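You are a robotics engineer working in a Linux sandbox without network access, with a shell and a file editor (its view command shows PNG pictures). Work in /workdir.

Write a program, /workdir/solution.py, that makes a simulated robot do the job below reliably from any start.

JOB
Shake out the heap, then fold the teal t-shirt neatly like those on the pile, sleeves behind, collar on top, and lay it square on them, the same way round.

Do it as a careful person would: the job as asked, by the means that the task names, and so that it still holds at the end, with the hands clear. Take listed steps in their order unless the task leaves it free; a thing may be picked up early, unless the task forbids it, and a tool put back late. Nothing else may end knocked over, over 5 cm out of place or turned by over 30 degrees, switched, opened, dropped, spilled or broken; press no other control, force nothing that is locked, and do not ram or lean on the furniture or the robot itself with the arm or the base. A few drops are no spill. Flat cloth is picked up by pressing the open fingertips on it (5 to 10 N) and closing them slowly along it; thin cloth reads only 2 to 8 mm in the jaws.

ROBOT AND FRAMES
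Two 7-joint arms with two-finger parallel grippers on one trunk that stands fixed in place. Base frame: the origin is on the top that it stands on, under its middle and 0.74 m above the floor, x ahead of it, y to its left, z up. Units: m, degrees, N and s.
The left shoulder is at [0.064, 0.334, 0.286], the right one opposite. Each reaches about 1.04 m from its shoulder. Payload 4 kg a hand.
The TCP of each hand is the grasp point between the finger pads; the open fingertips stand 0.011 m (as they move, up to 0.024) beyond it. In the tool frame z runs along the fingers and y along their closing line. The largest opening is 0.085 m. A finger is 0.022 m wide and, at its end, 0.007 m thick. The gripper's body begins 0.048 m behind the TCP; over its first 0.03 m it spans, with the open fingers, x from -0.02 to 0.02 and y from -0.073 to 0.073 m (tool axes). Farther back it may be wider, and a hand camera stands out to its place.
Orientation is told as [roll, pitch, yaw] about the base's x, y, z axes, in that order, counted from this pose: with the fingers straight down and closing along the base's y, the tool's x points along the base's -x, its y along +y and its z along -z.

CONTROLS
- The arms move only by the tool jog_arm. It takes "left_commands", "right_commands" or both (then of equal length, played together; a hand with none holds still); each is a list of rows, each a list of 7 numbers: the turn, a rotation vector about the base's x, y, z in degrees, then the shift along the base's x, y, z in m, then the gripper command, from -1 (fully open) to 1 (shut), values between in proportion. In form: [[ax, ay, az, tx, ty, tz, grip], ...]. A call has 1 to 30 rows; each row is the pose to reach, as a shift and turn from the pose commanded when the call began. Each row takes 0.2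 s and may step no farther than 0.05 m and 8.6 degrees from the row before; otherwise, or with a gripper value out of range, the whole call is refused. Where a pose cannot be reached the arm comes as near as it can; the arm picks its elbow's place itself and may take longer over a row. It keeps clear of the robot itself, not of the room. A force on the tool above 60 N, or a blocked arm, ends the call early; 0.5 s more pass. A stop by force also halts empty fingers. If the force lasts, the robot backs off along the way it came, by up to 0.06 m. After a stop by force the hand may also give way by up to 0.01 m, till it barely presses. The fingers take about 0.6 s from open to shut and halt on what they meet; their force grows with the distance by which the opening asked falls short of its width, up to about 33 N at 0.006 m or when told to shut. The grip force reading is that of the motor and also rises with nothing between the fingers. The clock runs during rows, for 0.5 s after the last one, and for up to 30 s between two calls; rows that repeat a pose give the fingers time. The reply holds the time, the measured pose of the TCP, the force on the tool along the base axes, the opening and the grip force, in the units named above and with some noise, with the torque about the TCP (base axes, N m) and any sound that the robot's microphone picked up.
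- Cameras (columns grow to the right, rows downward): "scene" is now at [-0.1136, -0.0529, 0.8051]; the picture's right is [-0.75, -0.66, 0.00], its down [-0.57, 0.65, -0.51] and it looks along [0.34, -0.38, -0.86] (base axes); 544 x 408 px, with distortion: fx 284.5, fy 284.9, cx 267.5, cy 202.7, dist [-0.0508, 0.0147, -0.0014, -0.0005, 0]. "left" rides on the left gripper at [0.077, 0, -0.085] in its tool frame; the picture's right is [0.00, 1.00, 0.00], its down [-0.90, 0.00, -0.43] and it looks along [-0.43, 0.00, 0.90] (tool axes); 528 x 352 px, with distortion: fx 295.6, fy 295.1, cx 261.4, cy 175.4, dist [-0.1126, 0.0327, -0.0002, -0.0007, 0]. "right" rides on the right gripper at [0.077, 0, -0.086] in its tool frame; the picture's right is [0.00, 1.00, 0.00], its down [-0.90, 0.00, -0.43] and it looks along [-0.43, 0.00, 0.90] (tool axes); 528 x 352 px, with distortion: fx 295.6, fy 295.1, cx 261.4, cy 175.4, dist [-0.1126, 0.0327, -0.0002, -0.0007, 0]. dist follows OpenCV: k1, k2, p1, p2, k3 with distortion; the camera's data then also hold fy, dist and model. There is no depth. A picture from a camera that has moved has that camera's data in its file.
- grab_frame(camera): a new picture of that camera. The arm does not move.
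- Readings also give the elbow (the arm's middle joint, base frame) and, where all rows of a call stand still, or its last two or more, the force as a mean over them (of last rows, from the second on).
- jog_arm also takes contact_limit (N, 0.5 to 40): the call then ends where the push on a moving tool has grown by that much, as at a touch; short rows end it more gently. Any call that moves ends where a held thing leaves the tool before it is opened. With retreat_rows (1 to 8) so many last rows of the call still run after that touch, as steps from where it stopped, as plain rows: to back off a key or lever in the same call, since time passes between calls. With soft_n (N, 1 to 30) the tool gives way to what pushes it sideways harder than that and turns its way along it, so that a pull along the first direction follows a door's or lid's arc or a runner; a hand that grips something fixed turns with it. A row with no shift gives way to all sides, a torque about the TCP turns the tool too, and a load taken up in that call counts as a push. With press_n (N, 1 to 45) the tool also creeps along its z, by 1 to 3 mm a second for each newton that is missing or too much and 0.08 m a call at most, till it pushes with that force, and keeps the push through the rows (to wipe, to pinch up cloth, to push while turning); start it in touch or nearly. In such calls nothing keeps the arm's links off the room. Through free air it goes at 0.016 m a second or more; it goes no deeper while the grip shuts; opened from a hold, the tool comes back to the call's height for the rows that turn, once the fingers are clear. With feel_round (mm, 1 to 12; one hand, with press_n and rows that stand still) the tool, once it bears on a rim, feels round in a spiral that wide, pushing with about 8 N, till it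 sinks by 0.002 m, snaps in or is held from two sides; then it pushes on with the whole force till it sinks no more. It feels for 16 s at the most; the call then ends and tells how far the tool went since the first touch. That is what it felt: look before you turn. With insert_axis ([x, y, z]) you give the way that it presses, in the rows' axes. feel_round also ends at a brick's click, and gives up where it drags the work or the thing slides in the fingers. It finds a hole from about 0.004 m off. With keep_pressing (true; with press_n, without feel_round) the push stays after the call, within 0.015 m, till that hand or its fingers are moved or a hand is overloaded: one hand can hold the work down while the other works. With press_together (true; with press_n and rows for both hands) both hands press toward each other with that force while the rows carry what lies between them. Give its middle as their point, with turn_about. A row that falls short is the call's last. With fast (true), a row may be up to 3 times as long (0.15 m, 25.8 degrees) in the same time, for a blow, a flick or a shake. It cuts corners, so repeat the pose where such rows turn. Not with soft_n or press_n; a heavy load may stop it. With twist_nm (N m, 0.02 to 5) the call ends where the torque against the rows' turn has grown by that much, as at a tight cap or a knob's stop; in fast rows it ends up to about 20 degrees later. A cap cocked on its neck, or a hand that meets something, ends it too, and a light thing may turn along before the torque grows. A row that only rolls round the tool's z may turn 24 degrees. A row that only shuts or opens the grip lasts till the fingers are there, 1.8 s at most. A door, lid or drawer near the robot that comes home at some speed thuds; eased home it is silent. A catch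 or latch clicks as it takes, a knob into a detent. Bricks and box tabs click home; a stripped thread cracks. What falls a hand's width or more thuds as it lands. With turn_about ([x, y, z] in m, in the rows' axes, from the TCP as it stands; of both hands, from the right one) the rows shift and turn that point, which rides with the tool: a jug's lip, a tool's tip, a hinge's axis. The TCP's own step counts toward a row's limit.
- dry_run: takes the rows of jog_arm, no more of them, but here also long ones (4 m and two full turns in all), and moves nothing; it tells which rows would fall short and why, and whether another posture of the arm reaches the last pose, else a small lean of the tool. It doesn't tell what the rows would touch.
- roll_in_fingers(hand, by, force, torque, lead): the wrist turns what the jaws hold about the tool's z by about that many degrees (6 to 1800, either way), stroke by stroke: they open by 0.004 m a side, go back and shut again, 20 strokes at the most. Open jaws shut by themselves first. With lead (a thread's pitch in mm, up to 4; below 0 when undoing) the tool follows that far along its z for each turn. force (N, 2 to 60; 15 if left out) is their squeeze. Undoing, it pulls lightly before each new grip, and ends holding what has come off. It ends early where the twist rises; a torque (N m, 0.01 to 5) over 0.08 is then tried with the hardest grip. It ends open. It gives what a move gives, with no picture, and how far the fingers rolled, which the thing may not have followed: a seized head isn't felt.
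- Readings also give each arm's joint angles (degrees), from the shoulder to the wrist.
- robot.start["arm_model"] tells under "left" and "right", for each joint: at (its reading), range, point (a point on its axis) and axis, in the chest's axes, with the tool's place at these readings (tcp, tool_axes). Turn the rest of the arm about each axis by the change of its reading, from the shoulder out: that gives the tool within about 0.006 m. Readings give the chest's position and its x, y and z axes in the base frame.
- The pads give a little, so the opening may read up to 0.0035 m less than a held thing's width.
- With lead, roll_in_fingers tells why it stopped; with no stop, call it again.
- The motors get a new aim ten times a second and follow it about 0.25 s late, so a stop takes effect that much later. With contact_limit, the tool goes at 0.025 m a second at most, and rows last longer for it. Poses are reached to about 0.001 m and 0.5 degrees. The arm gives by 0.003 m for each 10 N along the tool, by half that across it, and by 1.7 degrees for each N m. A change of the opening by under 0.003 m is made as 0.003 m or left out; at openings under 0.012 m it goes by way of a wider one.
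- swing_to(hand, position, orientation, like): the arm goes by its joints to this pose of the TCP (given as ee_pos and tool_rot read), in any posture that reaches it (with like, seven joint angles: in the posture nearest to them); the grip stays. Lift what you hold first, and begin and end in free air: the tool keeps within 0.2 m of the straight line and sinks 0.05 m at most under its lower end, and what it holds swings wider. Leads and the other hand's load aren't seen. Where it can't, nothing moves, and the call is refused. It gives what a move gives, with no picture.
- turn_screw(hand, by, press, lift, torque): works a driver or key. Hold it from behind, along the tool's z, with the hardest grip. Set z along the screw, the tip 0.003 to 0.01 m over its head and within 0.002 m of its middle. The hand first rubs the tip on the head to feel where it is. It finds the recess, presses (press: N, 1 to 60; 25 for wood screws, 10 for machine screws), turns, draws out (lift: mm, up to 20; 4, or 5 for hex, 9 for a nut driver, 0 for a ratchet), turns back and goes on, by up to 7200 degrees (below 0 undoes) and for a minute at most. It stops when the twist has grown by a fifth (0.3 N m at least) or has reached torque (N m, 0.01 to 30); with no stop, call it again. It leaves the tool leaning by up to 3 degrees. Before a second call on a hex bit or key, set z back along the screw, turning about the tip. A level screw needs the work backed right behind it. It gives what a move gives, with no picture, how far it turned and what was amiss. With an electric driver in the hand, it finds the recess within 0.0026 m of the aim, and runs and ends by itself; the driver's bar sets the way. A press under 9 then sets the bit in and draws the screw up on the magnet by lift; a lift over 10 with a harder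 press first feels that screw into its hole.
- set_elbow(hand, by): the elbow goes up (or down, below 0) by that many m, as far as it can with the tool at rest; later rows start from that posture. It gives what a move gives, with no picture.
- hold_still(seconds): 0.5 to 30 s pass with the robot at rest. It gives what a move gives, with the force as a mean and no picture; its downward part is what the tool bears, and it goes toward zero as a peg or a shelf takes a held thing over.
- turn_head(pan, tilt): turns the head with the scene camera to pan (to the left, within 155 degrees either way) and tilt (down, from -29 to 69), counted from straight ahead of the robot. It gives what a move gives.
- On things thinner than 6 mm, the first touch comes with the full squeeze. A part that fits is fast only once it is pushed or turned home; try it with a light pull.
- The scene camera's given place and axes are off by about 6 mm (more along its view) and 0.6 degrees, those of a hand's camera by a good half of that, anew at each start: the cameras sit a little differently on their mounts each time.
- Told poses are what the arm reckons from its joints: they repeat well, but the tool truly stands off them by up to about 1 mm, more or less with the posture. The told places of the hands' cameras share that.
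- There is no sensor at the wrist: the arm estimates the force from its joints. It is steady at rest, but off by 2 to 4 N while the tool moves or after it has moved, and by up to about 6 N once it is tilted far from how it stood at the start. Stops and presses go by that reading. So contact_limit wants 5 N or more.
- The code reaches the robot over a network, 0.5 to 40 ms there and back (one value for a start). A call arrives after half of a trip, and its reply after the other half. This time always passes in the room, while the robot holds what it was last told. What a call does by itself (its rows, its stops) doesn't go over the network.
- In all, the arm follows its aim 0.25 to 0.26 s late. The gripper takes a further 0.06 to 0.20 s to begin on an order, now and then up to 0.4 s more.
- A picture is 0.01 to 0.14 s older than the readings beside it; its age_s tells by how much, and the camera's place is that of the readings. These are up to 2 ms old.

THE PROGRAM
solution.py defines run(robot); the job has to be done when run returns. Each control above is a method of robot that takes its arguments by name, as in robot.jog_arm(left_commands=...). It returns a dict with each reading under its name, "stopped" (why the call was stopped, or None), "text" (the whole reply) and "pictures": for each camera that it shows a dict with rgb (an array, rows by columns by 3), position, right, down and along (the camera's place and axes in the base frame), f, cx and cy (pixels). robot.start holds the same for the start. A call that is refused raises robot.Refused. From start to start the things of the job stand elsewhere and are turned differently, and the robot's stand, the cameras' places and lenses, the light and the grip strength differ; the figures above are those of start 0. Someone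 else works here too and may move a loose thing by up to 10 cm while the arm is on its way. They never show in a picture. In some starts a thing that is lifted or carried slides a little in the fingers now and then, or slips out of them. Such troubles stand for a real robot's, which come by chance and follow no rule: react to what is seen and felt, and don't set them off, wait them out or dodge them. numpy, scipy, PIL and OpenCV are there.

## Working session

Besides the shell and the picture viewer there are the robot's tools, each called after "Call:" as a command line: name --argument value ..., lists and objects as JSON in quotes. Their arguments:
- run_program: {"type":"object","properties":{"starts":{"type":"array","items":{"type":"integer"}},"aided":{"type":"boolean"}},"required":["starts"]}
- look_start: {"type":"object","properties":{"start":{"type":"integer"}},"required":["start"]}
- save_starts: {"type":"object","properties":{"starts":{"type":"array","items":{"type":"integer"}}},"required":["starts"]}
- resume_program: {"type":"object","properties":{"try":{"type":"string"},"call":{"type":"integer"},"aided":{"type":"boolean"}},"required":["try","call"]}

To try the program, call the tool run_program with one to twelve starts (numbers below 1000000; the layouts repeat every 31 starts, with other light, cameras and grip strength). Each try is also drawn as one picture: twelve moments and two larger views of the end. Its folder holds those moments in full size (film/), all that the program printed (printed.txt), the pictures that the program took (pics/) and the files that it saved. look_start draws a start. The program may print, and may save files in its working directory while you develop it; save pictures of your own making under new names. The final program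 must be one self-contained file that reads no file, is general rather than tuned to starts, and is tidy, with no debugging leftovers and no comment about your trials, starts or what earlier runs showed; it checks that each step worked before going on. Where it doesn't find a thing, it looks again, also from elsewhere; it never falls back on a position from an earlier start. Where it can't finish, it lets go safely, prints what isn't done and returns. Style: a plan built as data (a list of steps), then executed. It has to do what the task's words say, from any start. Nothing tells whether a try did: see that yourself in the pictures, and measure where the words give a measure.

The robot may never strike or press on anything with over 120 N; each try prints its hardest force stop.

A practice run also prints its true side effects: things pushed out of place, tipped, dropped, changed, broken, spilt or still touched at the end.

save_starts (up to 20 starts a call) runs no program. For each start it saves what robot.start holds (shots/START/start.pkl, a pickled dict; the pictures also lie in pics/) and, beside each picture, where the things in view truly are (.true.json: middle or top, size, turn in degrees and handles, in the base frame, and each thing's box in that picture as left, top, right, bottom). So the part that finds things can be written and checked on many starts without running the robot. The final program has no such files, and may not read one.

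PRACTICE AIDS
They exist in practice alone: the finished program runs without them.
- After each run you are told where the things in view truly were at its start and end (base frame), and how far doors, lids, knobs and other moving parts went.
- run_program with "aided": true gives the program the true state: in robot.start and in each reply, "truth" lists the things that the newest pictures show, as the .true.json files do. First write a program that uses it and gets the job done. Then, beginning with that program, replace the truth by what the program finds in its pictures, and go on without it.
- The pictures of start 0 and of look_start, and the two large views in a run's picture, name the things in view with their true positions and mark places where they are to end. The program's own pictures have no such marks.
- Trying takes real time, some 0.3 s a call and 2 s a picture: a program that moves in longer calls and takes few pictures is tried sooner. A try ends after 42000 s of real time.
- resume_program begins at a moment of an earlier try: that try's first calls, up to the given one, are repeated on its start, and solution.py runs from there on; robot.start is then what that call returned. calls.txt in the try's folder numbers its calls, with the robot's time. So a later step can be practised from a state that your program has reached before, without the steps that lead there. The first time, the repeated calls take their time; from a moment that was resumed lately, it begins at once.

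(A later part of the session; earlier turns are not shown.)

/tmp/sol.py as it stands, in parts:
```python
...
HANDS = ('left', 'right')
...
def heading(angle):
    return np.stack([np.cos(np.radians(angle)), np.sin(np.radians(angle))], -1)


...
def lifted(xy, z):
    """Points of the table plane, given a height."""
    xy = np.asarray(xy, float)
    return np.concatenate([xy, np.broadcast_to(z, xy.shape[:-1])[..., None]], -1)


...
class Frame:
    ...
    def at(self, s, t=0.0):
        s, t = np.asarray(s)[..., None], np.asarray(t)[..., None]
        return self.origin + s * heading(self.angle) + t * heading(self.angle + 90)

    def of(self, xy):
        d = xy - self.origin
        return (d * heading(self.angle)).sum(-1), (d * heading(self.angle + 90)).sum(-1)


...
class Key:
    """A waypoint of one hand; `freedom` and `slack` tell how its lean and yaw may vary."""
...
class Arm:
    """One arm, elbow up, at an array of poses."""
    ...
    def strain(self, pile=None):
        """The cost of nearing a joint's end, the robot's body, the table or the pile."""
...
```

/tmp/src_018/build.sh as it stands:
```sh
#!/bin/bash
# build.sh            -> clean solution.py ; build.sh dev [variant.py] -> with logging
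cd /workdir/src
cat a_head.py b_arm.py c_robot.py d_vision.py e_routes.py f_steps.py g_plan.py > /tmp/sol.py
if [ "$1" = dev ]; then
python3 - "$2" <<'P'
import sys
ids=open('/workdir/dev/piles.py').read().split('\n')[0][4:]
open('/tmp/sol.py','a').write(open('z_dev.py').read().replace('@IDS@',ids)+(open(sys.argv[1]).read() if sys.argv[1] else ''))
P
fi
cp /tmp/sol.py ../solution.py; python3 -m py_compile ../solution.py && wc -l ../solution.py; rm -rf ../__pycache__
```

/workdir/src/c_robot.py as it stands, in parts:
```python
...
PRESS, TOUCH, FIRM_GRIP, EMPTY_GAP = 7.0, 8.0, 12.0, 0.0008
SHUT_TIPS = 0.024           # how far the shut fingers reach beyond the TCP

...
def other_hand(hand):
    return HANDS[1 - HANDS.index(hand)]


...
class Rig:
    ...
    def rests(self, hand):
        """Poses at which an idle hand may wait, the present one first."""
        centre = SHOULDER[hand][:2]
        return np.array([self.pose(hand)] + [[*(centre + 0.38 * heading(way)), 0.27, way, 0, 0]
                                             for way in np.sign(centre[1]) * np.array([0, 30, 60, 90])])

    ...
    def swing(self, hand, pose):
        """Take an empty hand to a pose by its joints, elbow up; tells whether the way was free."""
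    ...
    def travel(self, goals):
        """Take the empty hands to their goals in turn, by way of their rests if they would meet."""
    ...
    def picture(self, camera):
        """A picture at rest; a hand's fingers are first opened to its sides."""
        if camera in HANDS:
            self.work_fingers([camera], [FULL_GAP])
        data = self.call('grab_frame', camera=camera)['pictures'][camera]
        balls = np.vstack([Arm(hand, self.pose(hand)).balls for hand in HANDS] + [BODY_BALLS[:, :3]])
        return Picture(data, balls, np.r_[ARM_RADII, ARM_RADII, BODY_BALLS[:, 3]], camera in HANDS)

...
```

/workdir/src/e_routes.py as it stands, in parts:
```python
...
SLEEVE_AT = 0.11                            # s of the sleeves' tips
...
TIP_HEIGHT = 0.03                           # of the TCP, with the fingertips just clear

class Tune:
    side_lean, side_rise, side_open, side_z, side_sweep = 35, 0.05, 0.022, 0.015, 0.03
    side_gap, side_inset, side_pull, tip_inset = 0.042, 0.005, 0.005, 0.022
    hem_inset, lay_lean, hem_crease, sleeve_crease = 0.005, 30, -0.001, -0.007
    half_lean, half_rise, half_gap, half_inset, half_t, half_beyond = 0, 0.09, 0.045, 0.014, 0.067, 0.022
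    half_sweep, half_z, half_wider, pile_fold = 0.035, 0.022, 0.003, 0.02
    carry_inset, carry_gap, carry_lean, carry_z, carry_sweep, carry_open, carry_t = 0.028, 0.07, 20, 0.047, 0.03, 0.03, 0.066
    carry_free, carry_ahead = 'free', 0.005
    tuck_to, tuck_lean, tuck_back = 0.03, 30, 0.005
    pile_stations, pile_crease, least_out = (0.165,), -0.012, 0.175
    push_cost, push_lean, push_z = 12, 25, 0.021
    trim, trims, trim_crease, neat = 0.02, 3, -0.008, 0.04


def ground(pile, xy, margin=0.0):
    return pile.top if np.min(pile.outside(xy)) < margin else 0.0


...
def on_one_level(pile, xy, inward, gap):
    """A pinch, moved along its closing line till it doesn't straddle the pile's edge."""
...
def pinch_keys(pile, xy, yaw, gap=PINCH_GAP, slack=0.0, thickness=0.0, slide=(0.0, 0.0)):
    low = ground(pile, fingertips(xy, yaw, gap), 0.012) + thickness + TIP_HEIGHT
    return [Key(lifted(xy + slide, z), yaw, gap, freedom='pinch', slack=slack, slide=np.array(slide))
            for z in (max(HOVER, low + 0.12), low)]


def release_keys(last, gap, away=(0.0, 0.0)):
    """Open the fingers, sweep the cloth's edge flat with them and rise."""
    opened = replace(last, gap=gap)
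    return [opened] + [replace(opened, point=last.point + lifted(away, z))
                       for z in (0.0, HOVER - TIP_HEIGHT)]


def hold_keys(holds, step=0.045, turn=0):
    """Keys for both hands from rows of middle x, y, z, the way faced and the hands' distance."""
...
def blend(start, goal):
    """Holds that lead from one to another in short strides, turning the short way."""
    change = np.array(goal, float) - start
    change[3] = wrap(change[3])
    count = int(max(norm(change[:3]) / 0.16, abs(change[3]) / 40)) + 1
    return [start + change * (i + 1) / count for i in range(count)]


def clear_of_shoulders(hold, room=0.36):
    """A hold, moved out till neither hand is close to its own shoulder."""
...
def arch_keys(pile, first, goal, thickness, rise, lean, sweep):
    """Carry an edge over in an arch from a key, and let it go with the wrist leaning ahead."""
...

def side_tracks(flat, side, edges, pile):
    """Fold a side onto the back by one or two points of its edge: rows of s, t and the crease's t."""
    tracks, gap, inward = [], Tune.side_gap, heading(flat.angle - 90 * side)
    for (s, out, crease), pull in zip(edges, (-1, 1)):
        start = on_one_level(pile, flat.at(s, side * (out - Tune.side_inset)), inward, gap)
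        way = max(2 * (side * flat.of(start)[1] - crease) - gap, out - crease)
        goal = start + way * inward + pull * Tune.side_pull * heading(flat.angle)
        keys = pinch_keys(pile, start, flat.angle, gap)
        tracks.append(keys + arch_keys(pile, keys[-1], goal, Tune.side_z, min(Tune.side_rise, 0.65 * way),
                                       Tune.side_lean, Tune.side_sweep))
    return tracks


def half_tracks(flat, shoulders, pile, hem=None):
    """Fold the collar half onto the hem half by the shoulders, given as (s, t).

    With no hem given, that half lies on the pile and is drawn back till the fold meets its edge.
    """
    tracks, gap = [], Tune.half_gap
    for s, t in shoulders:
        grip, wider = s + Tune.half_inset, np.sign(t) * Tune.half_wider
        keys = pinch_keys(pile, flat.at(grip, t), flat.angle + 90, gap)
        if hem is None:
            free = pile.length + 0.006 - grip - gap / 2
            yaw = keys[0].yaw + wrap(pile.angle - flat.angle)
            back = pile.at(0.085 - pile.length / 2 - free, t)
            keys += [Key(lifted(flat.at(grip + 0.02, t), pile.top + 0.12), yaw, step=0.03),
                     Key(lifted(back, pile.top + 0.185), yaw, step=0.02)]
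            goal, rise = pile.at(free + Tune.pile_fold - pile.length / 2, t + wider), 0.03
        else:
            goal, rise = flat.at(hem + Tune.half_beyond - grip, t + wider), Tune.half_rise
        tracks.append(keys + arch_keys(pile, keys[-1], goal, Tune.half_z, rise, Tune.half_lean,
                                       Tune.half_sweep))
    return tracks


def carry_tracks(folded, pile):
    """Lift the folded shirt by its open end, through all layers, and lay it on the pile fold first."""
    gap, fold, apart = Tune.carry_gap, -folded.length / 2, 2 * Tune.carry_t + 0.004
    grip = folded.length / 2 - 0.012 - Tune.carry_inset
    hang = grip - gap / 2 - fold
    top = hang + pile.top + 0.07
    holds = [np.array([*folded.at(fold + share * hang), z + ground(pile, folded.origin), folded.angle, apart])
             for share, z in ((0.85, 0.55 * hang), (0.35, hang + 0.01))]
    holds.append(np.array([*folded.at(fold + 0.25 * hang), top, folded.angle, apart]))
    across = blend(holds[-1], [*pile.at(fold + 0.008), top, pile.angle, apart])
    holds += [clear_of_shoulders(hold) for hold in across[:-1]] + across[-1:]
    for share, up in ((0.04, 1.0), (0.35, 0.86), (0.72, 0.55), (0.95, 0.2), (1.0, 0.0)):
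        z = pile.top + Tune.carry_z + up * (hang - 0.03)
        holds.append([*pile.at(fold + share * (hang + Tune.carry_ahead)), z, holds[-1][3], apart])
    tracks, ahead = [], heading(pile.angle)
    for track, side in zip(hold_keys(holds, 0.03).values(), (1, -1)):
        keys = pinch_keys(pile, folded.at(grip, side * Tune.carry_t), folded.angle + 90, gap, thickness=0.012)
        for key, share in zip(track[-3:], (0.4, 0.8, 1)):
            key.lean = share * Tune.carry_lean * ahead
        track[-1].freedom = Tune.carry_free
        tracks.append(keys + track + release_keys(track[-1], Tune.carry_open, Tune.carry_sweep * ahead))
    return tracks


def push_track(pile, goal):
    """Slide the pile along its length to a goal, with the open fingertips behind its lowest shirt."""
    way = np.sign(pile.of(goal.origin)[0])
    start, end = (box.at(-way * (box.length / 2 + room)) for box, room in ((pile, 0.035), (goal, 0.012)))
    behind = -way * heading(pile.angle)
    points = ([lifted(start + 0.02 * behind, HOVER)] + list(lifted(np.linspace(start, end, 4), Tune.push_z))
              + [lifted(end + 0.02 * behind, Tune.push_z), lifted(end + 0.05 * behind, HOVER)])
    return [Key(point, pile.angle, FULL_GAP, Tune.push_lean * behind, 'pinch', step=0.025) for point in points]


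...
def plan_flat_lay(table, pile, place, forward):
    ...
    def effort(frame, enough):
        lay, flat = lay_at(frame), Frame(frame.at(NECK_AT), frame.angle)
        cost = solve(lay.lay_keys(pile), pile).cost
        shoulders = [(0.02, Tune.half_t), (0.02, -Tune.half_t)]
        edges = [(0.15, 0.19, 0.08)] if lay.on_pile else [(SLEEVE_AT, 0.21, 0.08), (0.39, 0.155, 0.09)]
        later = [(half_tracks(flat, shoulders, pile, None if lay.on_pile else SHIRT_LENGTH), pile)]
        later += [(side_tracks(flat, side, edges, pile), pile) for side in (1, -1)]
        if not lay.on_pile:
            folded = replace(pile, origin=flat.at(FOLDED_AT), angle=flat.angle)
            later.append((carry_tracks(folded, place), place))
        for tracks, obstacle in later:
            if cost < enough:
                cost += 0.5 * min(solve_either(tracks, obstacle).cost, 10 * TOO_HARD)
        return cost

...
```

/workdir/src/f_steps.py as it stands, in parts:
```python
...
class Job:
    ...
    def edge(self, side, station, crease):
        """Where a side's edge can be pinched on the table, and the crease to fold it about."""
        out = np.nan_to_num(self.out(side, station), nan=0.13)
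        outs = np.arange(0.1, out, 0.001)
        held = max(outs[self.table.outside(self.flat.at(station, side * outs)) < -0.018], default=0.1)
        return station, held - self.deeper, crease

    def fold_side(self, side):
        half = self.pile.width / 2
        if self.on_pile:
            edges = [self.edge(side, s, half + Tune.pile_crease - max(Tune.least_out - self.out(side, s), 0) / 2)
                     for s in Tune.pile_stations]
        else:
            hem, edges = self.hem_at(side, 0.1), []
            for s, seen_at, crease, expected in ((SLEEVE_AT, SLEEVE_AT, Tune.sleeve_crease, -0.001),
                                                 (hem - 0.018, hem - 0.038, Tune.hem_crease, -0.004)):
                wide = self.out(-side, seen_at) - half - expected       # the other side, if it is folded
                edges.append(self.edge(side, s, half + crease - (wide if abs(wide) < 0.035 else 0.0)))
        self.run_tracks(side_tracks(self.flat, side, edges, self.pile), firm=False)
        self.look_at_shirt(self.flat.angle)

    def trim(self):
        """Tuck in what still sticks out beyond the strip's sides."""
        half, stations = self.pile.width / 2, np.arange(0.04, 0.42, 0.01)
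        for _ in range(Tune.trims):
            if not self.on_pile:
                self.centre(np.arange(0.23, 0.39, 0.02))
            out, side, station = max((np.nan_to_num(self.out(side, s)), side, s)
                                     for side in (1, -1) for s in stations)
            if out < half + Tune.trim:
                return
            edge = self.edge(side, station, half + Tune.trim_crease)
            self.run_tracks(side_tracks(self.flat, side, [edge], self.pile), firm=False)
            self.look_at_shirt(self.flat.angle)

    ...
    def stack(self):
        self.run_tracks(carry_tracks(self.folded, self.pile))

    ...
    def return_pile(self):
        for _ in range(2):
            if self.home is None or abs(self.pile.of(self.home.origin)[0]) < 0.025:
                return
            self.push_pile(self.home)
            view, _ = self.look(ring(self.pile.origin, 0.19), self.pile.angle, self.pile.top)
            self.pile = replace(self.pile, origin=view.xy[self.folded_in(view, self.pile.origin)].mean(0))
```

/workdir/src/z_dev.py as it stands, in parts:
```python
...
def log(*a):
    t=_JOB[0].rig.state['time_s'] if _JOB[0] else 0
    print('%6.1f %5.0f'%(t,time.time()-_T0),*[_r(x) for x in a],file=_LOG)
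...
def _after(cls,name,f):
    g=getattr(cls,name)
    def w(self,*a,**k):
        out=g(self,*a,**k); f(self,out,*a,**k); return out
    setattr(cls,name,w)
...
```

View /workdir/pics/v.png

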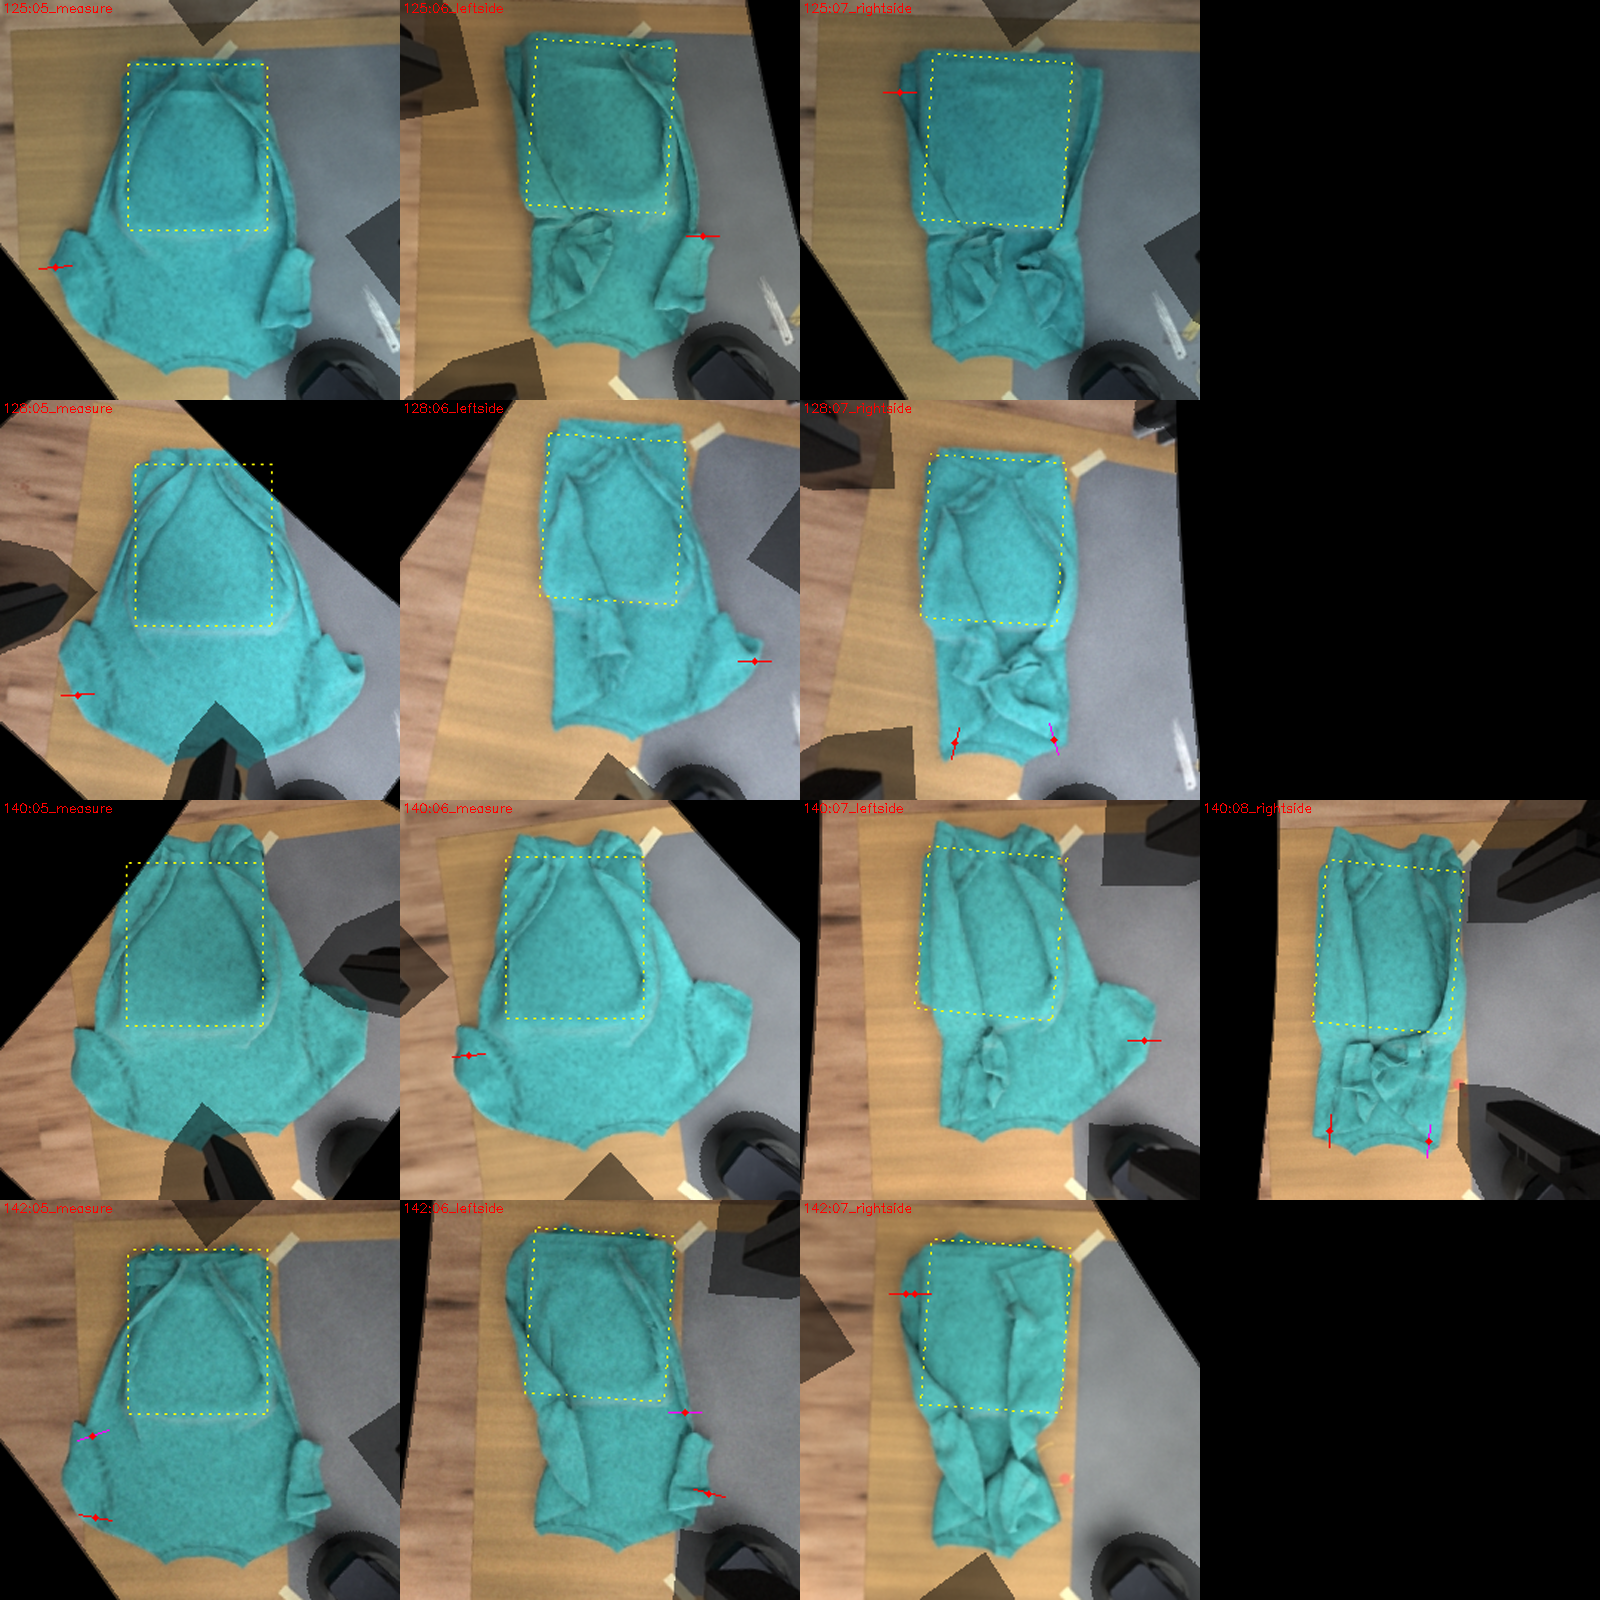

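```bash
cd /workdir/src; sed -n 158,175p ../old/src_018/e_routes.py; python3 - <<'E'
p='c_robot.py'; s=open(p).read()
s=s.replace("SHUT_TIPS = 0.024           # how far the shut fingers reach beyond the TCP","SHUT_TIPS = 0.021           # how far the shut fingers, pressed, reach beyond the TCP")
open(p,'w').write(s)

p='e_routes.py'; s=open(p).read()
a=s.index("class Tune:"); b=s.index("def ground(")
s=s[:a]+'''class Tune:
    side_lean, side_rise, side_open, side_z, side_sweep = 35, 0.05, 0.022, 0.015, 0.03
    side_gap, side_inset, side_pull, tip_inset, side_slide = 0.042, 0.005, 0.005, 0.022, 1.0
    hem_inset, lay_lean, hem_crease, sleeve_crease = 0.005, 30, -0.005, -0.012
    half_lean, half_rise, half_gap, half_inset, half_t, half_beyond = 0, 0.09, 0.045, 0.014, 0.067, 0.022
    half_sweep, half_z, half_wider, pile_fold, pile_draw = 0.035, 0.022, 0.0, 0.007, 0.042
    carry_at, carry_gap, carry_lean, carry_z, carry_sweep, carry_open, carry_t = 0.04, 0.07, 20, 0.047, 0.03, 0.03, 0.066
    carry_free, carry_ahead, carry_gather, carry_over, carry_glide, carry_apart = 'free', 0.008, 0.25, 0.0, 0.0, 0.004
    tuck_to, tuck_lean, tuck_back = 0.03, 30, 0.005
    pile_at, pile_crease, least_out, pile_pull, pile_rise = 0.135, -0.016, 0.19, 0.02, 0.075
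    push_cost, push_lean, push_z = 12, 25, 0.021
    trim, trims, trim_crease, neat = 0.02, 0, -0.008, 0.04


'''+s[b:]
a=s.index("def side_tracks("); b=s.index("def half_tracks(")
s=s[:a]+'''def side_tracks(flat, side, edges, pile, on_pile=False):
    """Fold a side onto the back by one or two points of its edge: rows of s, t and the crease's t."""
    tracks, gap, inward = [], Tune.side_gap, heading(flat.angle - 90 * side)
    pull, rise = (Tune.pile_pull, Tune.pile_rise) if on_pile else (Tune.side_pull, Tune.side_rise)
    for (s, out, crease), apart in zip(edges, (-pull, pull)):
        start = on_one_level(pile, flat.at(s, side * (out - Tune.side_inset)), inward, gap)
        way = max(2 * (side * flat.of(start)[1] - crease) - gap, out - crease)
        goal = start + way * inward + apart * heading(flat.angle)
        keys = pinch_keys(pile, start, flat.angle, gap, slide=Tune.side_slide * inward * gap / 2)
        tracks.append(keys + arch_keys(pile, keys[-1], goal, Tune.side_z, min(rise, 0.7 * way),
                                       Tune.side_lean, Tune.side_sweep))
    return tracks


'''+s[b:]
old=s[s.index("            back = pile.at(0.085"):s.index("            goal, rise = pile.at(free")]
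s=s.replace(old,'''            back, up = (free + Tune.pile_draw) * heading(55)
            keys += [Key(lifted(flat.at(grip + 0.02, t), pile.top + 0.12), yaw, step=0.03),
                     Key(lifted(pile.at(-pile.length / 2 - back, t), pile.top + TIP_HEIGHT + up), yaw, step=0.02)]
''')
a=s.index("def carry_tracks("); b=s.index("def push_track(")
s=s[:a]+'''def carry_tracks(folded, pile, deeper=0.0):
    """Lift the folded shirt by its open end, through all layers, and lay it on the pile fold first."""
    gap, fold, apart = Tune.carry_gap, -folded.length / 2, 2 * Tune.carry_t + Tune.carry_apart
    grip = folded.length / 2 - Tune.carry_at - deeper
    hang = grip - Tune.carry_gather * gap - fold
    top = hang + pile.top + 0.06
    holds = [np.array([*folded.at(fold + share * hang), z + ground(pile, folded.origin), folded.angle, apart])
             for share, z in ((0.85, 0.55 * hang), (0.35, hang + 0.01))]
    holds.append(np.array([*folded.at(fold + 0.25 * hang), top, folded.angle, apart]))
    across = blend(holds[-1], [*pile.at(fold + 0.008), top, pile.angle, apart])
    holds += [clear_of_shoulders(hold) for hold in across[:-1]] + across[-1:]
    for share, up in ((0.04, 1.0), (0.35, 0.86), (0.72, 0.55), (0.95 + Tune.carry_over, 0.2), (1.0, 0.0)):
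        z = pile.top + Tune.carry_z + up * (hang - 0.035)
        holds.append([*pile.at(fold + share * (hang + Tune.carry_ahead)), z, holds[-1][3], apart])
    tracks, ahead = [], heading(pile.angle)
    for track, side in zip(hold_keys(holds, 0.03).values(), (1, -1)):
        keys = pinch_keys(pile, folded.at(grip, side * Tune.carry_t), folded.angle + 90, gap, thickness=0.012)
        for key, share in zip(track[-3:], (0.4, 0.8, 1)):
            key.lean = share * Tune.carry_lean * ahead
        track[-1].freedom = Tune.carry_free
        last = replace(track[-1], point=track[-1].point + lifted(Tune.carry_glide * ahead, 0.0), step=0.01 if Tune.carry_glide else 0.03)
        release = release_keys(last, Tune.carry_open, Tune.carry_sweep * ahead)
        release[-1].step = 0.03
        tracks.append(keys + track + release)
    return tracks


'''+s[b:]
s=s.replace("edges = [(0.15, 0.19, 0.08)] if lay.on_pile","edges = [(Tune.pile_at, 0.19, 0.08)] if lay.on_pile")
s=s.replace("later += [(side_tracks(flat, side, edges, pile), pile) for side in (1, -1)]","later += [(side_tracks(flat, side, edges, pile, lay.on_pile), pile) for side in (1, -1)]")
s=s.replace("((pile, 0.035), (goal, 0.012))","((pile, 0.035), (goal, 0.004))")
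open(p,'w').write(s)

p='f_steps.py'; s=open(p).read()
old=s[s.index("            edges = [self.edge(side, s, half + Tune.pile_crease"):s.index("        else:\n            hem, edges")]
s=s.replace(old,'''            tucked = np.nan_to_num(max(Tune.least_out - self.out(side, Tune.pile_at), 0))
            edges = [self.edge(side, Tune.pile_at, half + Tune.pile_crease - tucked / 2)]
''')
s=s.replace("side_tracks(self.flat, side, edges, self.pile), firm","side_tracks(self.flat, side, edges, self.pile, self.on_pile), firm")
s=s.replace("((SLEEVE_AT, SLEEVE_AT, Tune.sleeve_crease, -0.001),","((SLEEVE_AT, SLEEVE_AT, Tune.sleeve_crease, -0.004),").replace("Tune.hem_crease, -0.004)):","Tune.hem_crease, -0.004)):")
s=s.replace("carry_tracks(self.folded, self.pile))","carry_tracks(self.folded, self.pile, self.deeper))")
s=s.replace("np.arange(0.04, 0.42, 0.01)","np.arange(0.04, 0.14 if self.on_pile else 0.42, 0.01)")
s=s.replace("abs(self.pile.of(self.home.origin)[0]) < 0.025","abs(self.pile.of(self.home.origin)[0]) < 0.04")
open(p,'w').write(s)

p='z_dev.py'; s=open(p).read()
s+='''def _close(job,*a,**k):
    rig,pile=job.rig,job.pile
    if not hasattr(rig.robot,'dry_run'): return
    opts=[(float(Arm(h,p).strain(pile))+abs(w)/60+abs(l-30)/10,h,p) for h in HANDS for w in (0,30,-30,60,-60) for l in (30,15,0)
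          for p in [np.r_[pile.at(0.09)+(0.05+l/300)*heading(pile.angle+w),0.15+(30-l)/500,pile.angle+w,l*heading(pile.angle+w)]]]
    c,h,p=min(opts,key=lambda o:o[0])
    if rig.travel({h:p,other_hand(h):rig.rests(other_hand(h))[2]}):
        cv2.imwrite('close.png',rig.picture(h).rgb[...,::-1].astype(np.uint8))
        q=p.copy(); q[2]+=0.1; rig.swing(h,q)
_after(Job,'check_stack',_close)
'''
open(p,'w').write(s)
E
cat > v9.py <<'E'
_IN=dict(carry_at=0.052,carry_gap=0.055,carry_lean=-25,carry_z=0.043,carry_open=0.055,carry_glide=0.025,carry_sweep=0.0,carry_over=0.04)
_LONG=dict(half_beyond=0.04,carry_at=0.065,carry_gap=0.06)
_V={5:{},
    7:dict(_IN,**_LONG),
    8:_IN,
    9:dict(_IN,carry_lean=0,carry_open=0.07,carry_glide=0.03,carry_z=0.04),
    10:dict(half_beyond=0.004,carry_at=0.03,carry_gap=0.055,carry_lean=-25,carry_open=0.05,carry_glide=0.022,carry_sweep=0.0),
    12:dict(_IN,**_LONG,carry_open=0.03,carry_glide=0.0,carry_sweep=0.035,carry_z=0.05),
    1:{},
    2:dict(pile_rise=0.05,side_slide=0.0),
    4:dict(pile_at=0.11,pile_crease=-0.02),
    6:dict(tuck_to=0.018),
    18:dict(pile_at=0.15,pile_rise=0.09,pile_pull=0.028),
    21:dict(pile_at=0.125,tuck_to=0.018,side_slide=0.0,pile_crease=-0.02)}
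def variant(s):
    d=_V.get(s,{})
    for k,x in d.items(): setattr(Tune,k,x)
    log('variant',s,d)
MOST_SETBACKS=1
E
./build.sh dev v9.py; OMP_NUM_THREADS=1 OPENBLAS_NUM_THREADS=1 python3 t_mock.py 5 7 8 9 10 12 1 2 4 6 18 21 | cut -c1-170
```

```text
def side_tracks(flat, side, edges, creases, pile):
    """Fold a side onto the back by its sleeve and its hem corner, given as (s, distance out)."""
    tracks, gap, inward = [], Tune.side_gap, heading(flat.angle - 90 * side)
    for (s, out), crease, pull in zip(edges, creases, (-1, 1)):
        start = on_one_level(pile, flat.at(s, side * (out - Tune.side_inset)), inward, gap)
        slide = Tune.side_slide * gap / 2
        goal = flat.at(s + pull * Tune.side_pull, side * (2 * crease + gap - slide) - flat.of(start)[1])
        keys = pinch_keys(pile, start, flat.angle, gap, slide=slide * inward)
        tracks.append(keys + arch_keys(pile, keys[-1], goal, Tune.side_z, Tune.side_rise,
                                       Tune.side_lean, Tune.side_sweep))
    return tracks


def half_tracks(flat, shoulders, pile, onto_pile):
    """Fold the collar half onto the hem half by the shoulders, given as (s, t).

1767 ../solution.py
5 t 298.4 routes 0.0 2.5 6.6 0.0 0.5 11.3 15.9
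7 t 293.6 routes 0.0 2.3 7.3 0.0 0.3 8.8 14.0
8 t 293.9 routes 0.0 1.9 8.1 0.7 0.9 6.6 13.9
9 t 297.7 routes 0.0 3.2 9.7 0.5 0.2 8.3 15.5
10 t 296.7 routes 0.0 1.4 7.9 0.3 0.6 6.3 13.7
12 t 294.6 routes 0.0 2.9 7.5 0.0 0.2 10.9 12.8
1 t 264.1 routes 0.0 8.1 18.4 0.1 0.0 11.4
2 t 262.2 routes 0.0 4.0 27.3 0.0 0.0 11.1 
      MOCK strain l,r,crowd ([0.9, 0.1, 5.8], 4, 5, 'spread', 'span 0.70 bend 73 twist -86 rad 0.70 body 0.027 own 0.600 low 0.055') 
      MOCK strain l,r,crowd ([0.9, 0.1, 5.8], 0, 5, 'spread', 'span 0.70 bend 73 twist -86 rad 0.70 body 0.027 own 0.600 low 0.055')
4 t 249.7 routes 0.0 3.4 18.2 0.0 0.0 12.1
6 t 272.9 routes 0.0 10.6 18.8 0.0 0.0 8.6
18 t 259.6 routes 0.0 13.4 18.4 0.2 0.0 10.4
21 t 257.0 routes 0.0 6.8 19.8 0.0 0.0 11.8
```

```bash
cd /workdir; ls; ls src; wc -l src/*
```

```text
dev
old
pics
runs
shots
solution.py
src
start0
a_head.py
b_arm.py
build.sh
c_robot.py
d_vision.py
e_routes.py
f_steps.py
g_plan.py
t_lib.py
t_mock.py
t_plan.py
v0.py
v1.py
v2.py
v3.py
v4.py
v5.py
v6.py
v7.py
v8.py
v9.py
z_dev.py
    85 src/a_head.py
   208 src/b_arm.py
    12 src/build.sh
   254 src/c_robot.py
   232 src/d_vision.py
   408 src/e_routes.py
   376 src/f_steps.py
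    56 src/g_plan.py
    14 src/t_lib.py
   123 src/t_mock.py
    15 src/t_plan.py
     0 src/v0.py
    38 src/v1.py
     9 src/v2.py
    16 src/v3.py
     8 src/v4.py
    13 src/v5.py
    17 src/v6.py
    10 src/v7.py
    12 src/v8.py
    19 src/v9.py
   129 src/z_dev.py
  2054 total
```

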